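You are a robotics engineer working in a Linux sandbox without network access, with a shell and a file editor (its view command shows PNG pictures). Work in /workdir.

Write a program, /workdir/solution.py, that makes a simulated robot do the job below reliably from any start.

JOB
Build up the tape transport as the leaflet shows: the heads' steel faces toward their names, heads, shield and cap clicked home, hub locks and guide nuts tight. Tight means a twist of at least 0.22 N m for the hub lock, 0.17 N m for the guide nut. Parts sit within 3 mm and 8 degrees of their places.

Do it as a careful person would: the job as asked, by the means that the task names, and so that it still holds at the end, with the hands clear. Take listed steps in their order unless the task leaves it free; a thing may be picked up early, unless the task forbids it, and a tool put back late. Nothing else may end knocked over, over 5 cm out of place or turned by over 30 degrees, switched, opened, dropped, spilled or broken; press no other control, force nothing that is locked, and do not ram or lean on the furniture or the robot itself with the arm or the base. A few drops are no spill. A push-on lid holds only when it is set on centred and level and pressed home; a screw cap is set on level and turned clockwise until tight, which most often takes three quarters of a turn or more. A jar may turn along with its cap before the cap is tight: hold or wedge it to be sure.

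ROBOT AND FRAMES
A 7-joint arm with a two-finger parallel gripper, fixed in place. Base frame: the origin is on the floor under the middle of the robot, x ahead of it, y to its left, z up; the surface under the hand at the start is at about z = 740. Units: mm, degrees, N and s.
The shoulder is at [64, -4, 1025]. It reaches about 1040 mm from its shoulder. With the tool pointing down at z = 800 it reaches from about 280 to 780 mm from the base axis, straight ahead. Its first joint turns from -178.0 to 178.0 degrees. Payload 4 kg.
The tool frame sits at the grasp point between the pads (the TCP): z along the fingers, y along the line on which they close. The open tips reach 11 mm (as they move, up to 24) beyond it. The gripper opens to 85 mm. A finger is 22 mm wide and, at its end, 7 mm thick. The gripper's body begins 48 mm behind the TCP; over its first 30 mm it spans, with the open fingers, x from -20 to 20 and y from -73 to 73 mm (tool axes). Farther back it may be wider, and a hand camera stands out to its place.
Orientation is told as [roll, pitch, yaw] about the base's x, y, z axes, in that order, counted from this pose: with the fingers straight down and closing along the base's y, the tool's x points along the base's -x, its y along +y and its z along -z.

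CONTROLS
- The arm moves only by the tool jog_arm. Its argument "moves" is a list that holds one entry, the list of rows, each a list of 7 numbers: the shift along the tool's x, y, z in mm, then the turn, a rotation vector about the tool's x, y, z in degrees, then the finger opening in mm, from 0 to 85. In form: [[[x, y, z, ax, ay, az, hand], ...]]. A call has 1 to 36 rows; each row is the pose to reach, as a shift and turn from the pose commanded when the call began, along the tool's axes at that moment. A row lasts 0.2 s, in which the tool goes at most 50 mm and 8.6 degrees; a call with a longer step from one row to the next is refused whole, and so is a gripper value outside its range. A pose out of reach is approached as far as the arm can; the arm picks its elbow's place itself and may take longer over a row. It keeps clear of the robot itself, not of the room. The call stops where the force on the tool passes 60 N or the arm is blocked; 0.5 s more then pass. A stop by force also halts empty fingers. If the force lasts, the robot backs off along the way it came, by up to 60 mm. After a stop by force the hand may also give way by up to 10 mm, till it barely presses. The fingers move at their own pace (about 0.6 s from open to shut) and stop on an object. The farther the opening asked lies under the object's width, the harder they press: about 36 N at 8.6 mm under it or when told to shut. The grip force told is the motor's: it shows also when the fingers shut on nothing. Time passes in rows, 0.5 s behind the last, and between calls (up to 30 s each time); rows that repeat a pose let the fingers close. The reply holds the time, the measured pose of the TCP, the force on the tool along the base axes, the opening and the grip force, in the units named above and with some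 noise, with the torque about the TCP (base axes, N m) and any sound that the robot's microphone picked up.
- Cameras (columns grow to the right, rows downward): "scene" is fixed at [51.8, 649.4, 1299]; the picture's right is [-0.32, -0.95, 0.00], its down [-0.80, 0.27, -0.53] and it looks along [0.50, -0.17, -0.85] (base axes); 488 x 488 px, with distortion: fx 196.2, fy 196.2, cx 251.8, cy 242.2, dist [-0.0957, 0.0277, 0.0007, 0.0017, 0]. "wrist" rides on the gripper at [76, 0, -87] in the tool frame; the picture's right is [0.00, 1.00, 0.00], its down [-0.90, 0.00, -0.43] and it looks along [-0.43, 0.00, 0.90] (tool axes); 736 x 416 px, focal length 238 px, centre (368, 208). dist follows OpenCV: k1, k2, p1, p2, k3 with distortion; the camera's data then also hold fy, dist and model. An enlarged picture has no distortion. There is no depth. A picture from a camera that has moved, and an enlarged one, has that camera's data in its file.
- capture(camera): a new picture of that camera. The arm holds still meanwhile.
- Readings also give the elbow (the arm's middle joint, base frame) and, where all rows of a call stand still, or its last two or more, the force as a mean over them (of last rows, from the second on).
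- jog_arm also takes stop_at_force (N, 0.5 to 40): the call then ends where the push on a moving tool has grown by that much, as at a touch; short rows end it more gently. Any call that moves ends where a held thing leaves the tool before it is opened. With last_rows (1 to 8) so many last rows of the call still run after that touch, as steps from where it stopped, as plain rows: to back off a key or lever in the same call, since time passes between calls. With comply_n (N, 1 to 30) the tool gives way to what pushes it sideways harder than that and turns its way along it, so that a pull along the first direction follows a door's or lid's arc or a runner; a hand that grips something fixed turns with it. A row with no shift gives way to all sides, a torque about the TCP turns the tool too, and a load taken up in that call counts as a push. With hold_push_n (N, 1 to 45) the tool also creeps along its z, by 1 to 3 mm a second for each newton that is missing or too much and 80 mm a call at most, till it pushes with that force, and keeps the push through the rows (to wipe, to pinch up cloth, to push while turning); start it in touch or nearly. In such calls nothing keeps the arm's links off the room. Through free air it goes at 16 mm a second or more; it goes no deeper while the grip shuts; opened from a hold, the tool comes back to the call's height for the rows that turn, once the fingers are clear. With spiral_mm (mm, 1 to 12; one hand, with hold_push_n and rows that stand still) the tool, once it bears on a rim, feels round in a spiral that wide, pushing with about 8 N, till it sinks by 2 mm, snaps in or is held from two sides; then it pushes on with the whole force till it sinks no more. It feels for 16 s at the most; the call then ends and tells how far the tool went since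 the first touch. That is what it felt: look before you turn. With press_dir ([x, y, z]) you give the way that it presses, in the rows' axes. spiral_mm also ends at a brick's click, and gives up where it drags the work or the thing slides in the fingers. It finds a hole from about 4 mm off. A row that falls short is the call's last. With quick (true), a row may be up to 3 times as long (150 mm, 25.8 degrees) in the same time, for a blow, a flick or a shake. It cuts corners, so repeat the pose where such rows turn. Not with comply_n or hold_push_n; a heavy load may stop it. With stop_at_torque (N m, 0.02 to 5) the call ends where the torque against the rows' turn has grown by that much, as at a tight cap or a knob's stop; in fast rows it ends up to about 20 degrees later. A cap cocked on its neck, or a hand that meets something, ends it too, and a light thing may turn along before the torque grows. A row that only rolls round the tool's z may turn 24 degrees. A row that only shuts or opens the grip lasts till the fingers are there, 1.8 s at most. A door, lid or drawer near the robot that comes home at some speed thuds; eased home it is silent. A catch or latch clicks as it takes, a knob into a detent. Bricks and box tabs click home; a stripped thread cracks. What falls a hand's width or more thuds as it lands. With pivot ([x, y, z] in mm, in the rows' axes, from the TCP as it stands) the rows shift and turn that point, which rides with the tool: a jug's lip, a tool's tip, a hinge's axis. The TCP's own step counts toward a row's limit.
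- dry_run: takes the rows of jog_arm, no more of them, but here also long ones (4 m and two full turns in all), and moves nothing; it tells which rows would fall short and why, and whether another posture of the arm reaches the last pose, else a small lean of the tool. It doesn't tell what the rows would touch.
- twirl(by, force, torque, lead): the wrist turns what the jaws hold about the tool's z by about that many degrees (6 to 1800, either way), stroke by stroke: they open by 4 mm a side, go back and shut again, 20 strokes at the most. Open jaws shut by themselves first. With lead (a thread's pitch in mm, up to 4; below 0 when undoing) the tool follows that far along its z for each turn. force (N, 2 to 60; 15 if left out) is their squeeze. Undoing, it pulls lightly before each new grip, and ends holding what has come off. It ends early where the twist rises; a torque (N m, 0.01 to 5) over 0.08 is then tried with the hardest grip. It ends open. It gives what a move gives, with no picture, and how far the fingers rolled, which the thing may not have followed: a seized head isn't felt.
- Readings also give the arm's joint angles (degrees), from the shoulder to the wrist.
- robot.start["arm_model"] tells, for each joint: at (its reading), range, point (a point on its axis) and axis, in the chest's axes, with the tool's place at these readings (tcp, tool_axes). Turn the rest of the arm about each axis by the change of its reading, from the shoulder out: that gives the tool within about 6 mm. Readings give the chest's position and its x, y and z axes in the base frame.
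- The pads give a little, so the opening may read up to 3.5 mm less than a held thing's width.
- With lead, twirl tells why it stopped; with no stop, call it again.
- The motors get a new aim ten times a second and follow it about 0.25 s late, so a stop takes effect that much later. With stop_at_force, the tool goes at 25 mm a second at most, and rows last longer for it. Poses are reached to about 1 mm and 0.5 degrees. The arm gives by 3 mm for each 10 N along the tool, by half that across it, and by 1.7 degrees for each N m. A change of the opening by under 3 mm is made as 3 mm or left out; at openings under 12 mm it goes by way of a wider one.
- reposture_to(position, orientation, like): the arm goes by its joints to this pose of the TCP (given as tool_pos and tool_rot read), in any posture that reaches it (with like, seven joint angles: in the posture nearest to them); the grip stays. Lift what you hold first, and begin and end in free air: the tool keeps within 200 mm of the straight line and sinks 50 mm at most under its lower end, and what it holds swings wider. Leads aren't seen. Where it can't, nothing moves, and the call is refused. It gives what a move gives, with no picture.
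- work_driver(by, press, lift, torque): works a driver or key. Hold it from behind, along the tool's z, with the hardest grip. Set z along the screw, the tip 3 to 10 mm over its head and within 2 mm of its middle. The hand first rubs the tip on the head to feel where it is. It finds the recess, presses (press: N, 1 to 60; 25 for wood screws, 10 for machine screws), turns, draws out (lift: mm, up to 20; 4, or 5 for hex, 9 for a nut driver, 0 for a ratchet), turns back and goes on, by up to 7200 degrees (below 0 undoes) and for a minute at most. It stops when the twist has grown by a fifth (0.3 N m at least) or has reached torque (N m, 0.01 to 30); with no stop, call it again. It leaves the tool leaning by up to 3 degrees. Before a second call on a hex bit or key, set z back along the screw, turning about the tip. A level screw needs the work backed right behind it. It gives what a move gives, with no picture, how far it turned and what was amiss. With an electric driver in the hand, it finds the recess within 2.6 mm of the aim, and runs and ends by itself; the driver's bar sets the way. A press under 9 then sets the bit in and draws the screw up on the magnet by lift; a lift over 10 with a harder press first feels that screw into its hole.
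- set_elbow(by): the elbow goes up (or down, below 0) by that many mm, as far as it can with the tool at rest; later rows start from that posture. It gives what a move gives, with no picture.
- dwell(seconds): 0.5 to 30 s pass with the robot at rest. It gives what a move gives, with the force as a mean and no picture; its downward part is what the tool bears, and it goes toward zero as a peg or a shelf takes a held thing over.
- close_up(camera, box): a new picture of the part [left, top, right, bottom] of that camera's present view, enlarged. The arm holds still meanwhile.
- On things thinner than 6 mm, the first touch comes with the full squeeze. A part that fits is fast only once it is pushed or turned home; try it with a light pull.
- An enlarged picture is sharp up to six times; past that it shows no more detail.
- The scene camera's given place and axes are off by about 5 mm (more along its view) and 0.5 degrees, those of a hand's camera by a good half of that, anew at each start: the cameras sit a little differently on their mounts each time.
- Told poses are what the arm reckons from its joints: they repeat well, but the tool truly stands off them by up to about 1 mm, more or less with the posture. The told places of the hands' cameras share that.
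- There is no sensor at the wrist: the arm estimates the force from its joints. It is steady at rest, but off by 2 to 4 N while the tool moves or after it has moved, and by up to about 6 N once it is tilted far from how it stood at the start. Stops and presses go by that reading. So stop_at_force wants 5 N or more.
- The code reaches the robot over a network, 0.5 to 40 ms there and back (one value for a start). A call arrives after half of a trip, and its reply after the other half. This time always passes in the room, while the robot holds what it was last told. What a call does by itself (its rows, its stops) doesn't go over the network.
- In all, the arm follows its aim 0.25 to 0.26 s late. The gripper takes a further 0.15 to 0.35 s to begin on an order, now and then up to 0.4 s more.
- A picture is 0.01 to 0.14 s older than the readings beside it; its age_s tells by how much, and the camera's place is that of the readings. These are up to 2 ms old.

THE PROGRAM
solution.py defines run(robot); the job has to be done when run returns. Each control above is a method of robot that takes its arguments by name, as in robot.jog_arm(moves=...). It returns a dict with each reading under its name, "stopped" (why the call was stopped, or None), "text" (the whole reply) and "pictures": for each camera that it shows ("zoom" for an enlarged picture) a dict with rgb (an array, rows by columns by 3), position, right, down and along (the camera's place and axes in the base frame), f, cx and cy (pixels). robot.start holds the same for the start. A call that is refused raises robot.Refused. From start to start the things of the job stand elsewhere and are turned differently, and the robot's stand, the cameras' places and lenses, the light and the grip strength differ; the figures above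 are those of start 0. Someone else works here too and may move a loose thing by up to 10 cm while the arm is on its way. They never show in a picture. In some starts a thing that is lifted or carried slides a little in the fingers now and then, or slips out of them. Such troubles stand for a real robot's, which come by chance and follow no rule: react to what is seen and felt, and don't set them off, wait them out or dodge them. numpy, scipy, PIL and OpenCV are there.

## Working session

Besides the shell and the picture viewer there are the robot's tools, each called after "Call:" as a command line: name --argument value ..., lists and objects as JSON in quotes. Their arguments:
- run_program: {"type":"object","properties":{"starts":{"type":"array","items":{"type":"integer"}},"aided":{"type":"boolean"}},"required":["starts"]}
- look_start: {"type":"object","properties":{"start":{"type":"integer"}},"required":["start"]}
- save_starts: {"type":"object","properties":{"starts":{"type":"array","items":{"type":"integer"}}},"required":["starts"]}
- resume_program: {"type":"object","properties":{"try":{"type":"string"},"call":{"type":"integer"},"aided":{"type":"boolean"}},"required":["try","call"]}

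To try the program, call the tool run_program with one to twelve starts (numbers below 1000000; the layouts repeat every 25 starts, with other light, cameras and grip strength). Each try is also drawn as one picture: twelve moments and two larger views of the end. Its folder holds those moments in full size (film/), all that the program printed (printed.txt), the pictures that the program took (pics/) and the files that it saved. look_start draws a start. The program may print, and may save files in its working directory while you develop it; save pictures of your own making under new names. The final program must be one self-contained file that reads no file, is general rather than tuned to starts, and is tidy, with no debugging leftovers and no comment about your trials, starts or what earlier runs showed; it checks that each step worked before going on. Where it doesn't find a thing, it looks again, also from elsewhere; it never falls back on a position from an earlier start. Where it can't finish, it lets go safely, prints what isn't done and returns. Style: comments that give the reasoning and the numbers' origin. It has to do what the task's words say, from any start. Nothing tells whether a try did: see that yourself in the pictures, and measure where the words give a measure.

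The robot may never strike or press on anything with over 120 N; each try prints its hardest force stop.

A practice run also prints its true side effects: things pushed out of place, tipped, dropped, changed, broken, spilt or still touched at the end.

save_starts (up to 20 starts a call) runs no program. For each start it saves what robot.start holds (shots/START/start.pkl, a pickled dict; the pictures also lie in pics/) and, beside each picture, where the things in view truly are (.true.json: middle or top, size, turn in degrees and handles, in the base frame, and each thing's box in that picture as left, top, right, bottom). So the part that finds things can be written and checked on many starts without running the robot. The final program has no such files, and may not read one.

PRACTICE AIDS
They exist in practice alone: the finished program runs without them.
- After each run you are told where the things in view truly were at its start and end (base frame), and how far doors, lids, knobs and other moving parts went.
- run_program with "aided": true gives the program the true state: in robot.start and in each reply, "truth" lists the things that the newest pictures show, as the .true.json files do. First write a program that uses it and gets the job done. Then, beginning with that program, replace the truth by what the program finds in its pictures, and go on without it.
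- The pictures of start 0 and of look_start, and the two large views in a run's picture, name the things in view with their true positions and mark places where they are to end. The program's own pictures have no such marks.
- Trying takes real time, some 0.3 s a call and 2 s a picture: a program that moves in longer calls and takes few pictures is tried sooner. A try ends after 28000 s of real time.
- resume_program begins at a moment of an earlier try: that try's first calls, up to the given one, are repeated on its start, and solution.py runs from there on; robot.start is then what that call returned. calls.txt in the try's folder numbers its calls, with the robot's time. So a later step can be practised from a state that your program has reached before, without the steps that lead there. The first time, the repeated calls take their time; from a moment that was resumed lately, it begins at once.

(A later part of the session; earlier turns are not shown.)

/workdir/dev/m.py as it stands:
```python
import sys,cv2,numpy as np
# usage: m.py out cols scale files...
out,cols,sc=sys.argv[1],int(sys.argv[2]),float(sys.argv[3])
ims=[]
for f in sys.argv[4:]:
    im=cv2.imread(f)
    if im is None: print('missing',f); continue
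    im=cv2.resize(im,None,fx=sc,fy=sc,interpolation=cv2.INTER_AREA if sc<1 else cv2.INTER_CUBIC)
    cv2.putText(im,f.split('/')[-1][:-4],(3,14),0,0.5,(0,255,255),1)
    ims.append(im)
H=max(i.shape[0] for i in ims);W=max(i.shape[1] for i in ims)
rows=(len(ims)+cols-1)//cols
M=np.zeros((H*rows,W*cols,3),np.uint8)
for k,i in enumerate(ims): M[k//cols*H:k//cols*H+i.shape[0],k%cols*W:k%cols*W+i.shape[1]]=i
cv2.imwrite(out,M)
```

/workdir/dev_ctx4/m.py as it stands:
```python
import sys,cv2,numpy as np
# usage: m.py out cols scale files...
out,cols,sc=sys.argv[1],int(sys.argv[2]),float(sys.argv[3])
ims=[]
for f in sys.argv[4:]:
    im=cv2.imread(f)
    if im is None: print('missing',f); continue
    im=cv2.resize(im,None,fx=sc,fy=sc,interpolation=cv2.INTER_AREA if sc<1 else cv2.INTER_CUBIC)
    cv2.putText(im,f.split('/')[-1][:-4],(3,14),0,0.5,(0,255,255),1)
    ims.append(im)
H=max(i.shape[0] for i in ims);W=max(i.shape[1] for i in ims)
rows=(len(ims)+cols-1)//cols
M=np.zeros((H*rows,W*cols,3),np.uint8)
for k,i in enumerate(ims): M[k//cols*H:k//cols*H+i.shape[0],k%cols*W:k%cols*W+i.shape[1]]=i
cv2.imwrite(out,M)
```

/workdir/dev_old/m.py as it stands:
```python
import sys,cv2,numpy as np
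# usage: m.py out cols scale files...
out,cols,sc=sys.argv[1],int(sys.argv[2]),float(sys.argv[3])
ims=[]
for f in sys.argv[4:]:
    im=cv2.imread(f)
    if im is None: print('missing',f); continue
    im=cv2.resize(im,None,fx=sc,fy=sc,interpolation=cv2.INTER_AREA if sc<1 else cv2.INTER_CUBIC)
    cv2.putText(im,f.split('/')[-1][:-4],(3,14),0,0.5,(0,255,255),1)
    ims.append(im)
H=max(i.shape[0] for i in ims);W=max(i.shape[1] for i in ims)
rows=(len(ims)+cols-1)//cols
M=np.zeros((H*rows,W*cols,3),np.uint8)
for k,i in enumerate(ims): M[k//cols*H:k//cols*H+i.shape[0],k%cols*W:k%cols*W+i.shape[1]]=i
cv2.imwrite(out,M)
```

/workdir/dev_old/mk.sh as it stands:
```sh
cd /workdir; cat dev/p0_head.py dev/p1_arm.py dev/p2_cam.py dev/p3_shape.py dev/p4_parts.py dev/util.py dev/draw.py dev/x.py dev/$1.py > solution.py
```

View /workdir/view/a.png

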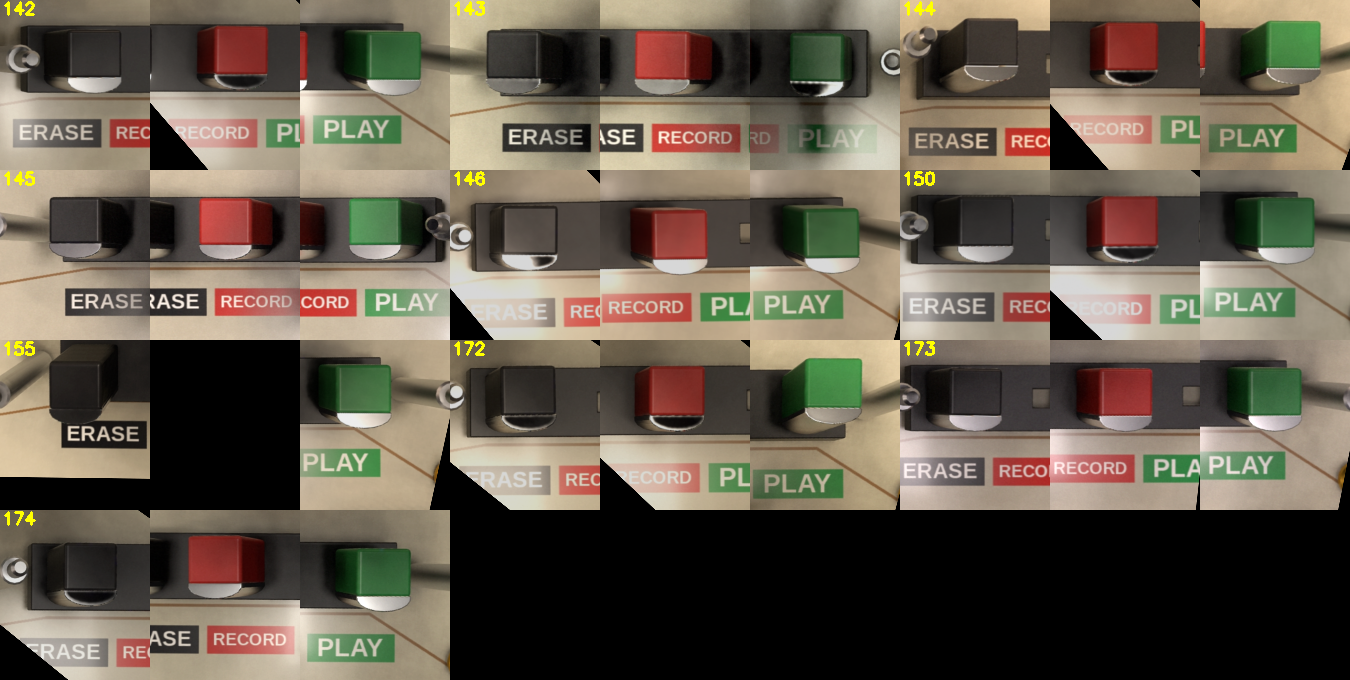

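```bash
cd /workdir && P=runs/065_start155/pics; python3 dev/m.py view/a.png 3 0.6 $P/346_zoom.png $P/350_zoom.png $P/352_zoom.png $P/361_zoom.png $P/362_zoom.png $P/371_zoom.png $P/373_zoom.png $P/375_zoom.png $P/393_zoom.png $P/395_zoom.png $P/414_zoom.png $P/416_zoom.png; python3 dev/ends.py view/b.png runs/065_*
```

```text
(no output)
```

View /workdir/view/a.png

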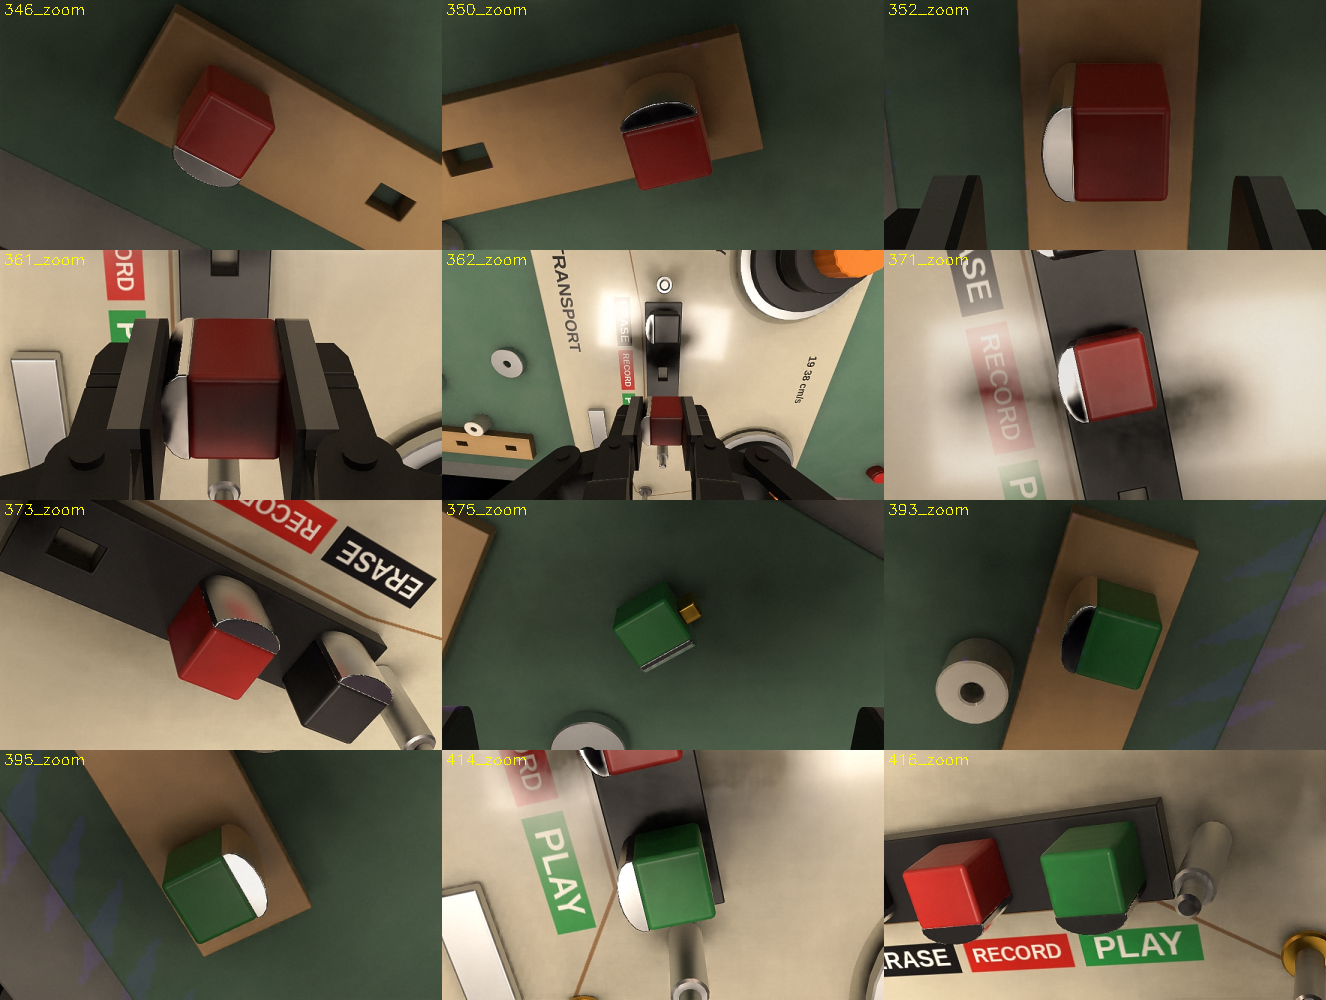

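View /workdir/view/b.png

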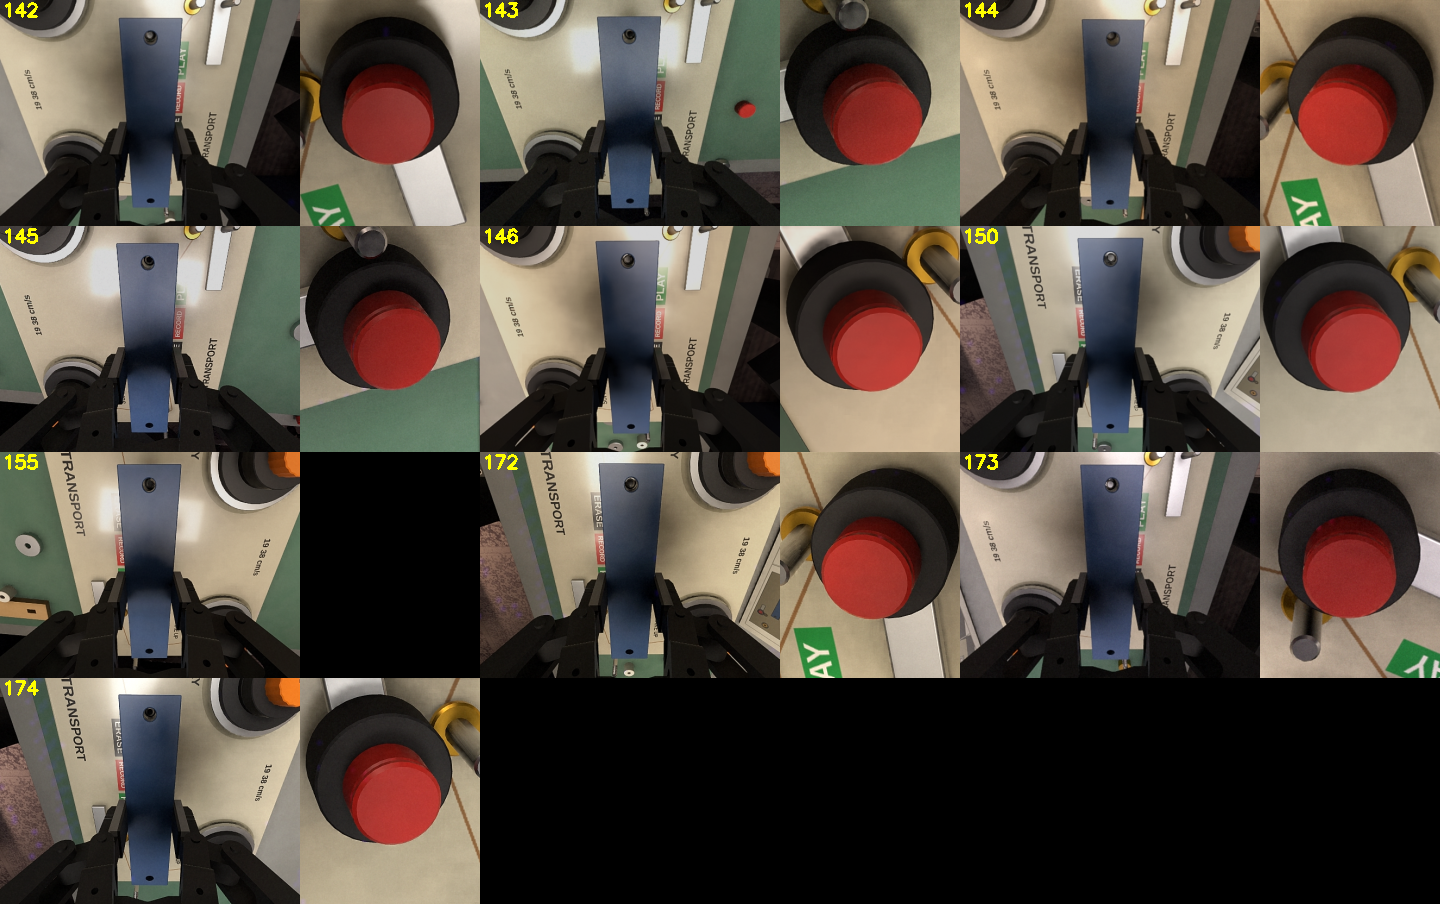

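```bash
cd /workdir && P=runs/065_start155/pics; Q=runs/065_start144/pics; python3 dev/m.py view/a.png 3 0.6 $P/729_zoom.png $P/731_zoom.png runs/065_start155/film/11_1892s.png $Q/532_zoom.png $Q/535_zoom.png $Q/537_zoom.png $Q/548_zoom.png $Q/550_zoom.png $Q/552_zoom.png; cat runs/065_start144/printed.txt runs/065_start173/printed.txt; sed -n 528,575p runs/065_start144/calls.txt | cut -c1-220
```

```text
Setback: the fingers met something
Setback: the guide flange slipped out
Setback: the fingers met something
Setback: the guide flange slipped out
All parts are fitted.
Setback: the fingers met something
Setback: the guide flange slipped out
All parts are fitted.
528 1298.7 s jog_arm
529 1301.0 s jog_arm
530 1302.0 s jog_arm
531 1303.1 s jog_arm
532 1305.4 s jog_arm
533 1305.4 s close_up
534 1310.4 s jog_arm
535 1310.5 s close_up
536 1313.2 s jog_arm
537 1313.2 s close_up
538 1318.5 s jog_arm
539 1318.5 s close_up
540 1321.8 s jog_arm
541 1321.8 s close_up
542 1323.3 s jog_arm
543 1325.6 s jog_arm
544 1327.5 s jog_arm
545 1329.1 s jog_arm
546 1330.3 s jog_arm
547 1331.4 s jog_arm
548 1334.2 s jog_arm
549 1334.2 s close_up
550 1338.1 s jog_arm
551 1338.1 s close_up
552 1346.8 s jog_arm
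553 1346.8 s close_up
554 1352.1 s jog_arm
555 1352.1 s close_up
556 1360.3 s jog_arm
557 1360.3 s close_up
558 1361.8 s jog_arm
559 1364.1 s jog_arm
560 1365.7 s jog_arm
561 1367.2 s jog_arm
562 1370.3 s jog_arm
563 1370.3 s close_up
564 1370.4 s close_up
565 1371.8 s jog_arm
566 1372.9 s jog_arm
567 1374.0 s jog_arm
568 1378.5 s jog_arm
569 1379.7 s jog_arm
570 1381.2 s jog_arm
571 1383.5 s jog_arm
572 1383.5 s close_up
573 1387.4 s jog_arm
574 1387.4 s close_up
575 1392.5 s jog_arm
```

View /workdir/view/a.png

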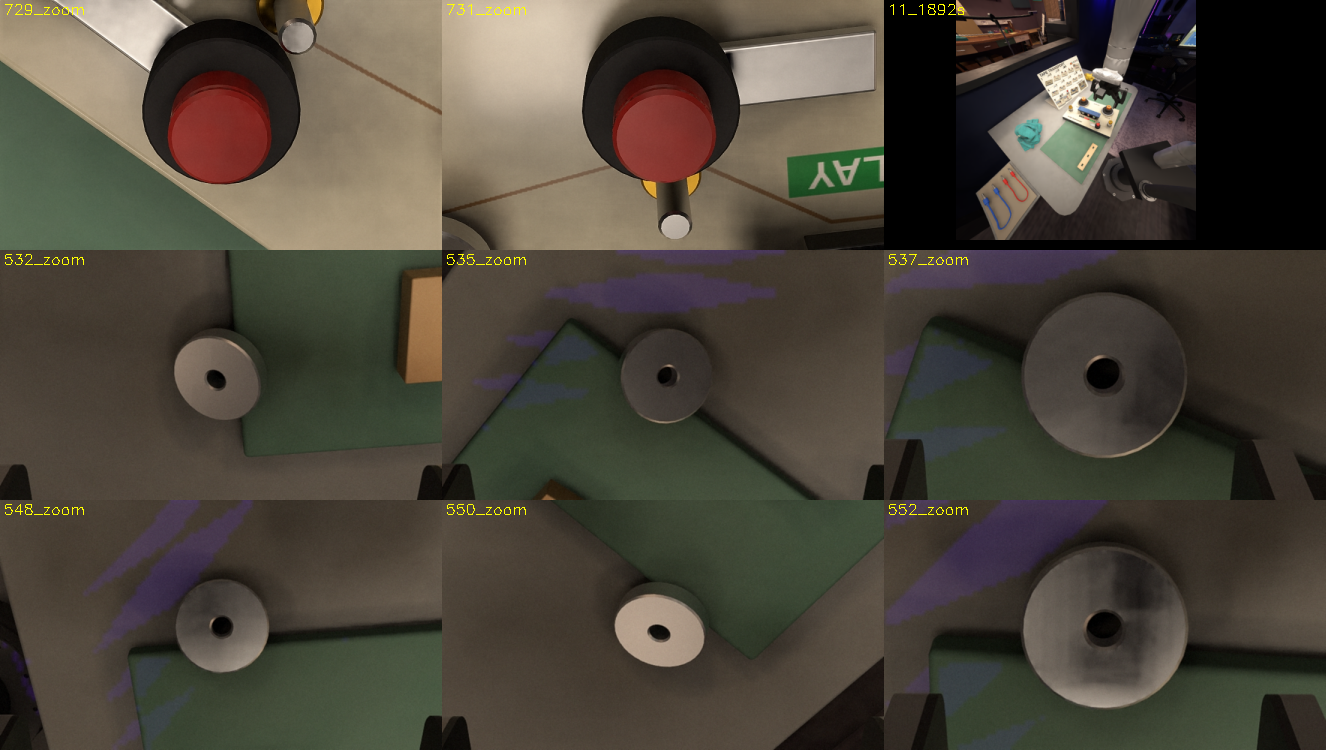

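```bash
cd /workdir && grep -n "^def \|^class \|    def " solution.py | cut -c1-150; grep -n "met something\|slipped out" solution.py; cat dev/mk.sh dev/e9*
```

```text
28:def unit(v):
33:def turn(axis, degrees):
37:def swing(a, b):
45:def angle(a, b):
49:def heading(degrees):
53:def frame(R=np.eye(3), p=(0, 0, 0)):
60:def shift(x=0.0, y=0.0, z=0.0):
64:def along(axis, distance, T):
68:def inv(T):
72:def apply(T, points):
76:def twist(v):
81:def apart(A, B):
89:class Setback(Exception):
92:    def __init__(self, reason, place=None, weight=1):
98:def spins(axis, degrees):
102:class Kinematics:
105:    def __init__(self, start):
115:    def wrist(self, T):
119:    def spare(self, T):
122:    def joints(self, T):
136:    def poses(self, q):
143:    def strain(self, T):
159:def line(A, B, step=40.0):
168:def paced(path):
177:class Arm:
184:    def __init__(self, robot):
190:    def note(self, reply, aim=None):
198:    def follow(self, path, opening=None, **options):
210:    def move(self, T, step=40.0, opening=None, **options):
213:    def grip(self, opening):
216:    def push(self, way, force):
225:    def feel(self, way, force):
230:    def raised(self, T, rise):
235:    def route(self, T, rise, drop):
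242:    def lift_elbow(self):
249:    def tangled(self):
254:    def untangle(self):
276:def ramp(value, none, full):
280:def blur(image, sigma):
284:class View:
287:    def __init__(self, picture, mount=np.eye(4), white=np.ones(3)):
299:    def gradients(self):
310:    def project(self, points):
322:    def ray(self, pixels):
326:    def inside(self, pixels, margin=1):
330:    def sees(self, points, covers=()):
342:    def plan(self, image, points):
351:    def tint(self, name):
380:class Shape:
390:    def __init__(self, rounds=(), boxes=(), rings=(), panels=(), curves=(), plain=(), tints=(), pitch=2.0, least=3):
397:        def ring(x, y, r, z):
401:        def line(a, b):
406:        def panel(x0, x1, y0, y1, z):
432:    def patches(self):
434:        def cells(low, high):
457:    def distance(self, points):
466:    def entry(self, points, way, shrink=0.0):
482:    def hides(self, points, eye):
486:    def edges(self, eyes, every=1):
500:    def faces(self, eyes):
507:def sample(image, pixels):
513:def match_edges(shape, pose, view, reach, covers=()):
552:def pixel_jacobian(view, points, normal, about):
561:def edge_weights(offset, clear, scale, reach):
566:def fit_pose(shape, pose, views, reaches=(3, 2, 1.2, 0.8, 0.5), covers=(), anchor=None):
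593:def edge_support(shape, pose, views, covers=(), slack=0.6, least=0.15):
610:def fit_mount(shape, pose, views, mount, reaches, height=None):
655:class Kind:
663:    def __init__(self, name, shape, attitudes=(), tint=None, grips=(), alike=(np.eye(4),)):
670:def leanings(tilts):
676:def spun(rests, step, around=360):
680:def turned(name, tint, steps, tilts, band, thickness, bores, pitch=1.5, blind=None):
699:def head(name, tint):
756:def reach_of(width):
761:def hand_boxes(width):
775:def hand_shape(width):
780:def hand_points(width):
792:def grasp_families(kind):
815:class Seat:
822:    def __init__(self, kind, xy, z, mouth, click=False, torque=0.0, pitch=0.0, base=DECK, yaw=0):
829:def rack_seats(kind, xy):
852:def level_grid(centre, cell, nx, ny=None):
857:def edge_field(image):
865:def bustle(field, radius):
871:def tint_weights(shape, seen):
882:def matches(shape, R, views, spot, span, covers):
903:        def flat(points):
932:def guesses(kind, views, spot, span, covers, count):
944:def spill(kind, pose, view):
956:def judge(kind, pose, views, covers=()):
970:def settle(shape, pose, views, covers=(), reach=None):
978:def identify(kind, views, spot, span, covers=()):
985:class Chart:
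993:    def __init__(self, views, grid, allowed, trust):
998:    def likeness(self, number, seen, kind, radius):
1012:    def spots(self, kind, count, covers):
1031:class OutlineChart(Chart):
1034:    def likeness(self, number, seen, kind, radius):
1038:class ChangeChart(OutlineChart):
1041:    def __init__(self, views, earlier, grid, trust):
1049:def find_mat(view):
1071:def find_leaflet(views, mat, covers):
1092:class Thing:
1099:    def __init__(self, kind, pose, score=1.0, seat=None):
1105:    def middle(self):
1108:    def like_poses(self):
1111:    def overlaps(self, other):
1118:    def heights(self):
1129:class Relief:
1134:    def __init__(self, things, margin=2):
1143:    def height(self, points):
1147:    def clears(self, poses, points, gap):
1168:def outward(point):
1172:def hanging(ahead, lean=0.0, roll=0.0):
1177:class Bench:
1180:    def __init__(self, robot):
1195:    def relief(self, without=None, margin=2):
1198:    def covers(self, without=None):
1202:    def outline(self, opening):
1208:    def inboard(self, poses):
1213:    def travel(self, T, opening=None, least_rise=0.0):
1235:    def picture(self, point=None, half=None):
1257:    def stance(self, R, point, distance):
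1261:    def overview(self, mat):
1274:    def survey(self):
1302:    def lay_out(self, guess, views, wide):
1311:    def calibrate(self, views):
1328:    def ground(self, points):
1338:    def footings(self, kind, point, without=None):
1345:    def rested(self, shape, pose, doubt=4):
1354:    def plausible(self, thing):
1363:    def lacking(self, kind):
1366:    def work_area(self):
1370:    def strays(self, views):
1383:    def take_stock(self, views, earlier=None):
1420:def lean_of(tools):
1424:class Goal:
1427:    def __init__(self, poses, costs=0.0, seats=None):
1432:class Planner(Bench):
1435:    def base_of(self, seat):
1438:    def seat_pose(self, seat):
1441:    def seat_goal(self, seats):
1449:    def free_spots(self, thing):
1467:    def mat_goal(self, thing, turns):
1474:    def upright_goal(self, thing):
1482:    def lying_goal(self, thing, seat):
1502:    def goals(self, thing, seat):
1512:    def effort(self, tools, easy_lean):
1524:    def cheapest(self, relief, tools, costs, widths, limit=np.inf):
1534:    def placing(self, goal, grasp):
1538:    def landing(self, relief, goal, grasp, thickness, limit):
1544:    def plan(self, thing, seat):
1568:    def way_out(self, thing):
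1577:    def plan_nudge(self, thing, run):
1609:class Finder(Planner):
1612:    def loose(self, kind=None):
1616:    def lose(self, thing):
1621:    def look_around(self, point, half, without=None, distance=190, earlier=()):
1642:    def review(self, views, without=None):
1655:    def rank(self, thing, views):
1667:    def inspect(self, thing):
1689:    def dispel_doubts(self):
1695:    def read_rack(self):
1715:    def search(self, place=None):
1725:    def hunt(self, views, done, places=()):
1727:        def leads():
1745:    def complete_stock(self):
1749:    def choose(self, seat):
1766:    def locate(self, base, views, guess=None):
1781:    def find_again(self, base):
1790:    def height_on(self, thing, seat):
1808:class Fitter(Finder):
1813:    def slipped(self):
1816:    def close_in(self, T, axis):
1828:    def descend(self, tool):
1839:    def pick(self, thing, start, grasp, thickness, opening):
1862:    def check_hold(self, view):
1868:        def fitted(guess, spreads):
1883:    def line_up(self, base, local, depth):
1900:    def put(self, pose, seat):
1906:        def left():
1909:        def on_rim():
1935:    def let_go(self, seat):
1942:    def set_down(self):
1953:    def nudge(self, thing):
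1964:    def bring(self, seat):
1979:    def straddle(self, thing, seat, tips, opening):
1990:    def screw(self, thing, seat, height):
2003:    def push_home(self, thing, seat, height):
2014:    def fit(self, seat):
2033:    def recover(self, place):
2048:    def persist(self, step, *args):
2064:    def withdraw(self):
2073:def run(robot):
1230:                reason = f"the {self.held.kind.name} slipped out" if slipped else "the hand was stopped"
1837:        raise Setback("the fingers met something", tool[:3, 3])
1892:                raise Setback(f"the {self.held.kind.name} slipped out")
cd /workdir; cat dev/p[0-9]_*.py dev/dbg.py dev/$1.py > solution.py; python3 -m py_compile solution.py
real_run=run
def run(robot):
    pickle.dump(robot.start,open('start.pkl','wb')); real_run(Counted(robot))
```

```bash
cd /workdir && sed -n 1805,2081p solution.py
```

```text
        return height


class Fitter(Finder):
    """Takes the parts and fits them, and checks each step by camera and by feel."""

    thickness = 0.0        # the opening read with the part in the hand

    def slipped(self):
        return self.arm.width < self.thickness - 4

    def close_in(self, T, axis):
        """Friction leaves the tool about 0.4 mm beside its aim; where it is more, a nudge takes that out."""
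        arm = self.arm
        if not arm.follow(line(arm.aim, T, 12) + [T]):
            raise Setback("the hand was stopped on its way down", T[:3, 3])
        for _ in range(3):
            miss = T[:3, 3] - arm.pose[:3, 3]
            if np.linalg.norm(np.cross(miss, axis)) < 0.5:
                break
            aim = frame(p=0.7 * miss) @ arm.aim
            arm.follow([along(axis, 2, aim), aim, aim])

    def descend(self, tool):
        """Brings the open fingers down round a part, feeling for anything in their way."""
        arm = self.arm
        for force in (8, 12):          # the second try rules out a stop by the force reading's own drift
            if arm.pose[2, 3] < tool[2, 3] + 23 or arm.move(shift(z=22) @ tool, 10, stop_at_force=force):
                arm.move(frame(p=(tool - arm.pose)[:3, 3]) @ arm.aim, 2.5, stop_at_force=force)
            if apart(arm.pose, tool)[0] < 2.5:
                return
        self.snags.append(tool)
        raise Setback("the fingers met something", tool[:3, 3])

    def pick(self, thing, start, grasp, thickness, opening):
        """Takes a part after a last look from just above it, as it may have been moved meanwhile."""
        arm, covers, name = self.arm, self.covers(thing), thing.kind.name
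        self.travel(shift(z=40) @ start @ grasp, opening)
        view = self.picture(thing.middle, 1.8 * thing.shape.size + 8)
        pose = fit_pose(thing.shape, start, [view], (2.5, 1.5, 0.9, 0.5), covers, (start, np.eye(4), RESTING))
        score = judge(thing.kind, pose, [view], covers)
        if score < 0.45 * thing.score or apart(pose, start)[0] > 3.5:
            self.snags.append(start @ grasp)
            raise Setback(f"the {name} has moved")
        tool = frame(p=(pose - start)[:3, 3]) @ start @ grasp
        self.descend(tool)
        arm.grip(max(thickness - 9, 0))        # the hardest grip
        if not -3.5 < arm.width - thickness < 2:       # the pads give by up to 3.5 mm
            arm.grip(opening)
            self.snags.append(tool)
            raise Setback(f"the {name} did not lie right between the fingers")
        x, _, z = apply(inv(arm.pose), tool[:3, 3])
        self.held, self.hold, self.thickness, thing.seat = thing, shift(x=x, z=z) @ inv(grasp), arm.width, None
        arm.clicked, self.taken = False, None
        aside = frame(p=self.way_out(thing) + UP) @ arm.aim
        arm.follow(line(arm.aim, aside, 3) + line(aside, shift(z=24) @ aside, 6))

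    def check_hold(self, view):
        """Measures how the part lies between the pads, which fix all but its slide and turn along them."""
        thing, tool, covers = self.held, self.arm.pose, self.covers()
        known, _ = tool @ self.hold, view.covers.pop()
        middle = frame(p=apply(self.hold, thing.shape.middle))

        def fitted(guess, spreads):
            pose = fit_pose(thing.shape, guess, [view], (2.5, 1.5, 0.9, 0.5), covers, (guess, tool, spreads))
            return edge_support(thing.shape, pose, [view], covers), pose

        score, pose = fitted(known, GRIPPED)
        fits = [(score + 0.08, pose)]
        if score < 0.55 or apart(pose, known)[0] > 2.5:
            fits += [fitted(tool @ middle @ frame(turn(Y, pitch), (x, 0, 0)) @ inv(middle) @ self.hold, SLID)
                     for x in range(-9, 10, 3) for pitch in (-24, -12, 0, 12, 24)]
        if thing.kind in HEADS:
            fits.append(fitted(known @ frame(turn(UP, 180), (0, -2, 0)), GRIPPED))       # face and back mistaken
        score, pose = max(fits, key=lambda found: found[0])
        self.hold = inv(tool) @ pose
        view.covers.append((thing.shape, pose))

    def line_up(self, base, local, depth):
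        """Brings the held part over its place on a base, measures both, and gives the tool's pose for that place."""
        arm = self.arm
        height = max(depth + 12, 62 - local[2, 3]) if base is self.deck else depth + 12       # the posts are 52 mm high
        for found in (base is self.mat, True):
            hover = along(base.pose[:3, 2], height, base.pose @ local @ inv(self.hold))
            if not self.slipped():
                self.travel(hover, least_rise=max(0, hover[2, 3] - arm.aim[2, 3]))
            if self.slipped():
                raise Setback(f"the {self.held.kind.name} slipped out")
            view = self.picture(apply(arm.pose @ self.hold, self.held.shape.middle), 1.8 * self.held.shape.size + 10)
            self.check_hold(view)
            place = apply(base.pose, local[:3, 3])
            if base is self.mat or self.locate(base, [view, self.picture(place, 190)]) or found:
                return base.pose @ local @ inv(self.hold)
            self.find_again(base)

    def put(self, pose, seat):
        """Lowers the held part to a pose on a seat or on the mat, and lets go."""
        arm, thing, base = self.arm, self.held, self.base_of(seat) if seat else self.mat
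        local = inv(base.pose) @ pose
        depth = seat.mouth - local[2, 3] if seat else 0

        def left():
            return axis @ (arm.pose - tool)[:3, 3]

        def on_rim():
            return seat and not arm.clicked and not self.slipped() and left() > depth - seat.entry

        for blind in (False, True, True):
            tool, axis = self.line_up(base, local, depth), base.pose[:3, 2]
            near = along(axis, depth + 4, tool)
            room = self.relief(margin=0).clears(near[None], hand_points(round(arm.width)), 0)[0]
            if apart(arm.pose, near)[1] > 30 or not room:
                raise Setback(f"the {thing.kind.name} has turned in the fingers")
            self.close_in(near, axis)
            for force in (7, 11):          # the force reading is off by up to 4 N in motion, 6 N with a leaning tool
                if left() > 1.5 and not self.slipped():
                    arm.move(along(axis, -left() - 1.5, arm.aim), 1.3, stop_at_force=force)
            if not seat and left() > 4 and self.taken is None:       # stopped at a second spot too, it just hangs low
                self.taken = pose[:3, 3]
                raise Setback("something lies on the chosen spot", self.taken)
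            if blind and on_rim():
                arm.feel(-axis, 16 if seat.click else 8)
            # Held by one end, a part would turn in the fingers; it is pushed home once it has been let go.
            centred = np.linalg.norm(np.cross((arm.pose - tool)[:3, 3], axis)) < 4.5 and abs(self.hold[0, 3]) < 40
            if seat and seat.click and centred and not self.slipped() and (blind or not on_rim()):
                arm.push(-axis, 36)        # push fits take up to 30 N
            if not on_rim():
                return self.let_go(seat)
        raise Setback(f"the {thing.kind.name} would not go onto its seat")

    def let_go(self, seat):
        arm, thing = self.arm, self.held
        thing.pose = self.seat_pose(seat) if seat else self.rested(thing.shape, arm.pose @ self.hold)
        thing.seat, thing.fast, self.held = seat, arm.clicked and seat is not None and seat.click, None
        arm.grip(self.thickness + 8)
        arm.move(shift(z=30 + (seat.depth if seat else 0)) @ arm.aim, 10)

    def set_down(self):
        """Lays the held part on an open spot of the mat, the way it hangs in the hand."""
        thing = self.held
        goal = self.mat_goal(thing, spins(UP, range(0, 360, 30)) @ (self.arm.pose @ self.hold)[:3, :3])
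        for gap in (0, 4, 10, 20):        # the fingertips may stand out below it
            lifted = Goal(shift(z=gap) @ goal.poses, goal.costs)
            put = self.landing(self.relief(thing), lifted, inv(self.hold), self.thickness, 99)
            if put is not None:
                return self.put(*put[1:])
        raise Setback(f"no spot was found for the {thing.kind.name}")

    def nudge(self, thing):
        """Moves a part that the fingers can't get round, and leaves it to be looked for again."""
        arm, (start, stroke) = self.arm, self.plan_nudge(thing, 35)
        self.travel(shift(z=40) @ start, 0)
        self.snags.append(start)
        arm.move(shift(z=2) @ start, 2.5, stop_at_force=7)
        arm.move(shift(z=-2) @ arm.aim)          # on the part's top, 2 mm of the arm's give press with 7 N
        arm.move(frame(p=stroke) @ arm.aim, 4, stop_at_force=15)
        self.lose(thing)
        raise Setback(f"the {thing.kind.name} had to be pushed free", thing.middle + stroke)

    def bring(self, seat):
        """Gets a part onto its seat, by way of the mat or the rack where it has to be taken anew."""
        for _ in range(4):
            thing = self.choose(seat)
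            if thing.seat:
                self.height_on(thing, thing.seat)
            elif not self.inspect(thing):
                raise Setback(f"the {seat.kind.name} is not where it was", thing.middle)
            taking, putting = self.plan(thing, seat) or self.nudge(thing)
            self.pick(thing, *taking)
            self.put(*putting)
            if thing.seat is seat:
                return thing
        raise Setback(f"the {seat.kind.name} could not be turned the right way")

    def straddle(self, thing, seat, tips, opening):
        """Brings the fingertips to a height over a seat, with the tool along its post."""
        local = seat.pose @ shift(z=tips + reach_of(opening)) @ frame(spins(UP, range(0, 360, 15)) @ FLIP)
        tools = self.deck.pose @ local
        best = self.cheapest(self.relief(thing, margin=1), tools, self.effort(tools, 25), [opening])
        if best is None:
            raise Setback(f"there is no room for the hand at the {thing.kind.name}")
        self.travel(shift(z=35) @ tools[best], opening)
        self.locate(self.deck, [self.picture(thing.middle, 190)])
        self.descend(self.deck.pose @ local[best])

    def screw(self, thing, seat, height):
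        """Turns a part down its thread until the twist rises.

        A call gives it two turns or more; the locks need just over three, the nuts six.
        """
        self.straddle(thing, seat, height + 3.5, thing.kind.grips[0][3] + 12)
        for _ in range(3):
            stopped = self.arm.note(self.robot.twirl(by=1800, force=20, torque=seat.torque, lead=seat.pitch))["stopped"]
            if stopped:
                break
        thing.fast = "torque" in (stopped or "")
        self.arm.move(shift(z=35) @ self.arm.aim, 10)

    def push_home(self, thing, seat, height):
        """Pushes on a part's top with the fingertips, to both sides of its post; tells whether it is home then."""
        arm, home, top = self.arm, self.seat_pose(seat), thing.shape.points[:, 2].max()
        self.straddle(thing, seat, height + top + 5, 12)
        arm.clicked = False
        arm.push(-home[:3, 2], 36 if seat.click else 12)
        left = apply(inv(home) @ arm.pose, reach_of(12) * UP)[2] - top
        thing.fast = arm.clicked if seat.click else left < 1.5
        arm.move(shift(z=30 + seat.depth) @ arm.aim, 10)
        return thing.fast

    def fit(self, seat):
        """One step of the leaflet: done when the camera, the click or the twist says so."""
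        thing = next((thing for thing in self.things if thing.seat is seat), None) or self.bring(seat)
        for doubt in (2.5, 2.5, 4):        # the camera may be 2 mm out; a second stop by torque outweighs that
            height = self.height_on(thing, seat)
            if seat.torque:
                if thing.fast and height < doubt:
                    return
                self.screw(thing, seat, height)
                # A thread holds its part 4 to 6 mm up at first. One that turns freely down on its seat has not caught.
                if not thing.fast and height < 1.7:
                    thing.pose, thing.sided, thing.seat = thing.pose @ thing.kind.alike[-1], True, None
                    raise Setback(f"the {thing.kind.name} has to be turned over")
            elif thing.fast or (height < 1.5 and not seat.click) or self.push_home(thing, seat, height):
                return
        if not seat.torque:
            thing.seat = None          # it is taken off and put on anew
        raise Setback(f"the {thing.kind.name} did not go home", thing.middle)

    def recover(self, place):
        """Gets the hand free after a setback, and looks at the place where it happened."""
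        arm = self.arm
        if self.held and self.slipped():
            thing, place = self.held, apply(arm.pose @ self.hold, self.held.shape.middle)
            seat = next(seat for seat in STEPS if not any(other.seat is seat for other in self.things))
            if seat.kind is thing.kind and np.hypot(*apply(inv(self.seat_pose(seat)), place)[:2]) < 8:
                return self.let_go(seat)         # it may have dropped onto its post
            self.lose(thing)
        arm.move(arm.raised(arm.aim, 30), 10)
        if place is not None and self.deck:
            self.search(place)
        if self.held:
            self.set_down()

    def persist(self, step, *args):
        """Begins a step again after each setback, up to 20 times; tells whether it got done."""
        place, setbacks = None, 0
        while setbacks < 20:
            try:
                if setbacks:
                    self.recover(place)
                step(*args)
                self.dropped, self.snags = set(filter(self.lacking, self.dropped)), []
                return True
            except (Setback, self.robot.Refused, np.linalg.LinAlgError) as trouble:
                print("Setback:", trouble)
                place = getattr(trouble, "place", None)
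                setbacks += getattr(trouble, "weight", 1)
        return False

    def withdraw(self):
        """Puts down whatever is still in the hand, and lifts the hand clear."""
        arm = self.arm
        if self.held and not self.persist(self.recover, None):
            arm.move(shift(z=MAT_TOP - arm.aim[2, 3]) @ arm.aim, 3, stop_at_force=8)       # on whatever is below
            arm.grip(self.thickness + 8)
        arm.move(arm.raised(arm.aim, max(1020 - arm.aim[2, 3], 1)))


def run(robot):
    """Follows the leaflet as far as it can: a later part would hem in the seat of one that was left out."""
    fitter, steps = Fitter(robot), list(STEPS)
    if fitter.persist(fitter.survey):
        fitter.persist(fitter.complete_stock)
        while steps and fitter.persist(fitter.fit, steps[0]):
            steps.pop(0)
    fitter.withdraw()
    print("Not fitted: " + ", ".join(seat.kind.name for seat in steps) if steps else "All parts are fitted.")
```

```bash
cd /workdir && sed -n 175,275p solution.py; sed -n 1208,1235p solution.py
```

```text
class Arm:
    """Sends the tool through poses, which are 4 x 4 frames in the base frame.

    Rows count from the pose last commanded (`aim`), which friction in the joints leaves some
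    tenths of a millimetre from the measured one (`pose`).
    """

    def __init__(self, robot):
        self.robot = robot
        self.kin = Kinematics(robot.start)
        self.opening, self.clicked = 85.0, False
        self.note(robot.start)

    def note(self, reply, aim=None):
        self.reply, self.width = reply, reply["grip_width"]
        R = Rotation.from_euler("xyz", reply["tool_rot"], degrees=True).as_matrix() @ FLIP
        self.pose = frame(R, reply["tool_pos"])
        self.clicked |= bool(re.search("heard.*snap", reply["text"]))
        self.aim = self.pose if aim is None or reply["stopped"] or "out of reach" in reply["text"] else aim
        return reply

    def follow(self, path, opening=None, **options):
        """Runs the rows; tells whether all of them ran."""
        self.opening = self.opening if opening is None else min(opening, 85.0)
        for poses in np.split(np.array(path), range(36, len(path), 36)):
            steps = inv(self.aim) @ poses
            rows = np.c_[steps[:, :3, 3], Rotation.from_matrix(steps[:, :3, :3]).as_rotvec(degrees=True),
                         np.full(len(steps), self.opening)]
            self.note(self.robot.jog_arm(moves=[rows.tolist()], **options), poses[-1])
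            if self.aim is self.pose:
                return False
        return True

    def move(self, T, step=40.0, opening=None, **options):
        return self.follow(line(self.aim, T, step), opening, **options)

    def grip(self, opening):
        self.follow([self.aim], opening)

    def push(self, way, force):
        """Pushes on until something clicks, or with that force; then takes the load off again."""
        for _ in range(6):
            more = force + way @ self.reply["force"]
            limit = min(max(more, 7), 40)        # over the reading's own drift, and the most that a call takes
            if self.clicked or more < 3 or not self.move(along(way, 7, self.aim), 0.8, stop_at_force=limit):
                break
        self.move(self.pose)

    def feel(self, way, force):
        """Feels round for the hole, which a spiral finds from 4 mm off, and pushes into it."""
        self.note(self.robot.jog_arm(moves=[[[0, 0, 0, 0, 0, 0, self.opening]] * 4], hold_push_n=force, spiral_mm=4,
                                     press_dir=(way @ self.aim[:3, :3]).tolist()))

    def raised(self, T, rise):
        """A pose lifted, and drawn in where that would take it out of reach."""
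        T = shift(z=rise) @ T
        return frame(p=-unit(self.kin.wrist(T) * (1, 1, 0)) * max(0, 15 - self.kin.spare(T))) @ T if rise else T

    def route(self, T, rise, drop):
        """Up, over by the joints' shortest way, which rolls the wrist the right way round, and down."""
        A, B = self.raised(self.aim, rise), self.raised(T, drop)
        qa, qb = self.kin.joints(np.array([A, B]))
        over = self.kin.poses(np.linspace(qa, qb, math.ceil(np.abs(qb - qa).sum() * 3) + 2))
        return [self.aim, *line(self.aim, A, 2)], np.array([A, *over[1:-1], B]), line(B, T, 2)

    def lift_elbow(self):
        """Rolling the tool swings the elbow aside bit by bit; this brings it back to the top."""
        if abs(self.reply["joint angles"][2]) > 32:
            aim = self.aim
            self.note(self.robot.set_elbow(by=300))
            self.move(aim)

    def tangled(self):
        """Whether the shoulder or the wrist has flipped over, which leaves less room than `Kinematics` reckons."""
        q = self.reply["joint angles"]
        return abs(q[2]) > 110 or q[5] < 0

    def untangle(self):
        """Goes to a plain posture by short stages: first the wrist up high, then its own joints."""
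        self.move(self.raised(self.aim, max(900 - self.aim[2, 3], 1)))
        now = np.r_[self.kin.joints(self.pose[None])[0, :4], self.reply["joint angles"][4:]]
        usual = np.r_[np.clip(now[0], -80, 80), 24, 0, 79, 0, 77, 0]
        high = np.r_[usual[:4], now[4:]]
        stages = np.vstack([np.linspace(now, high, 3)[1:], np.linspace(high, usual, 5)[1:]])
        for q, T in zip(stages, self.kin.poses(stages)):
            rpy = Rotation.from_matrix(T[:3, :3] @ FLIP).as_euler("xyz", degrees=True)
            with contextlib.suppress(self.robot.Refused):        # a later stage may still have a way
                self.note(self.robot.reposture_to(position=T[:3, 3].tolist(), orientation=rpy.tolist(),
                                                  like=q.tolist()))


# ---- Pictures --------------------------------------------------------------------------------------------------------

# The colours of the things: middle and half width of the hue (degrees), and the least saturation.
# The mat is green too, but its saturation stays under 0.24.
HUES = {"red": (-2, 15, 0.28), "orange": (21, 12, 0.36), "wood": (28, 14, 0.22), "brass": (51, 21, 0.26),
        "green": (130, 28, 0.22), "blue": (220, 22, 0.14)}


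    def inboard(self, poses):
        """A way for a carried part that swings no nearer to the table's front edge than it has to."""
        y = apply(inv(self.mat.pose), poses[:, :3, 3])[:, 1]
        return frame(p=np.outer((min(y[0], y[-1], TABLE_FRONT + 100) - y).clip(0), self.mat.pose[:3, 1])) @ poses

    def travel(self, T, opening=None, least_rise=0.0):
        """Goes to a pose by the lowest way that keeps the hand and what it holds clear of everything."""
        arm = self.arm
        opening = arm.opening if opening is None else min(opening, 85.0)
        points, relief = self.outline(max(arm.width, opening)), self.relief(margin=10)
        for attempt in range(3):                   # rows that fell short may have done so only on the way
            if attempt == 2 or arm.tangled():
                arm.untangle()
            for rise, drop in sorted(itertools.product((0, 30, 70, 120, 200), repeat=2), key=sum):
                up, over, down = arm.route(T, max(rise, least_rise), drop)
                over = self.inboard(over) if self.held and attempt == 0 else over
                if relief.clears(over[np.r_[:len(over):6, -1]], points, 14).all():
                    break
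            if arm.follow(paced([*up, *over, *down]) + [T, T], opening):
                return arm.lift_elbow()
            if arm.reply["stopped"] and "robot's body" not in arm.reply["stopped"]:
                slipped = self.held and "left the tool" in arm.reply["stopped"]
                reason = f"the {self.held.kind.name} slipped out" if slipped else "the hand was stopped"
                raise Setback(reason, arm.pose[:3, 3])
        arm.kin.barred.append(arm.kin.wrist(T))
        raise Setback("a pose was out of reach")

    def picture(self, point=None, half=None):
```

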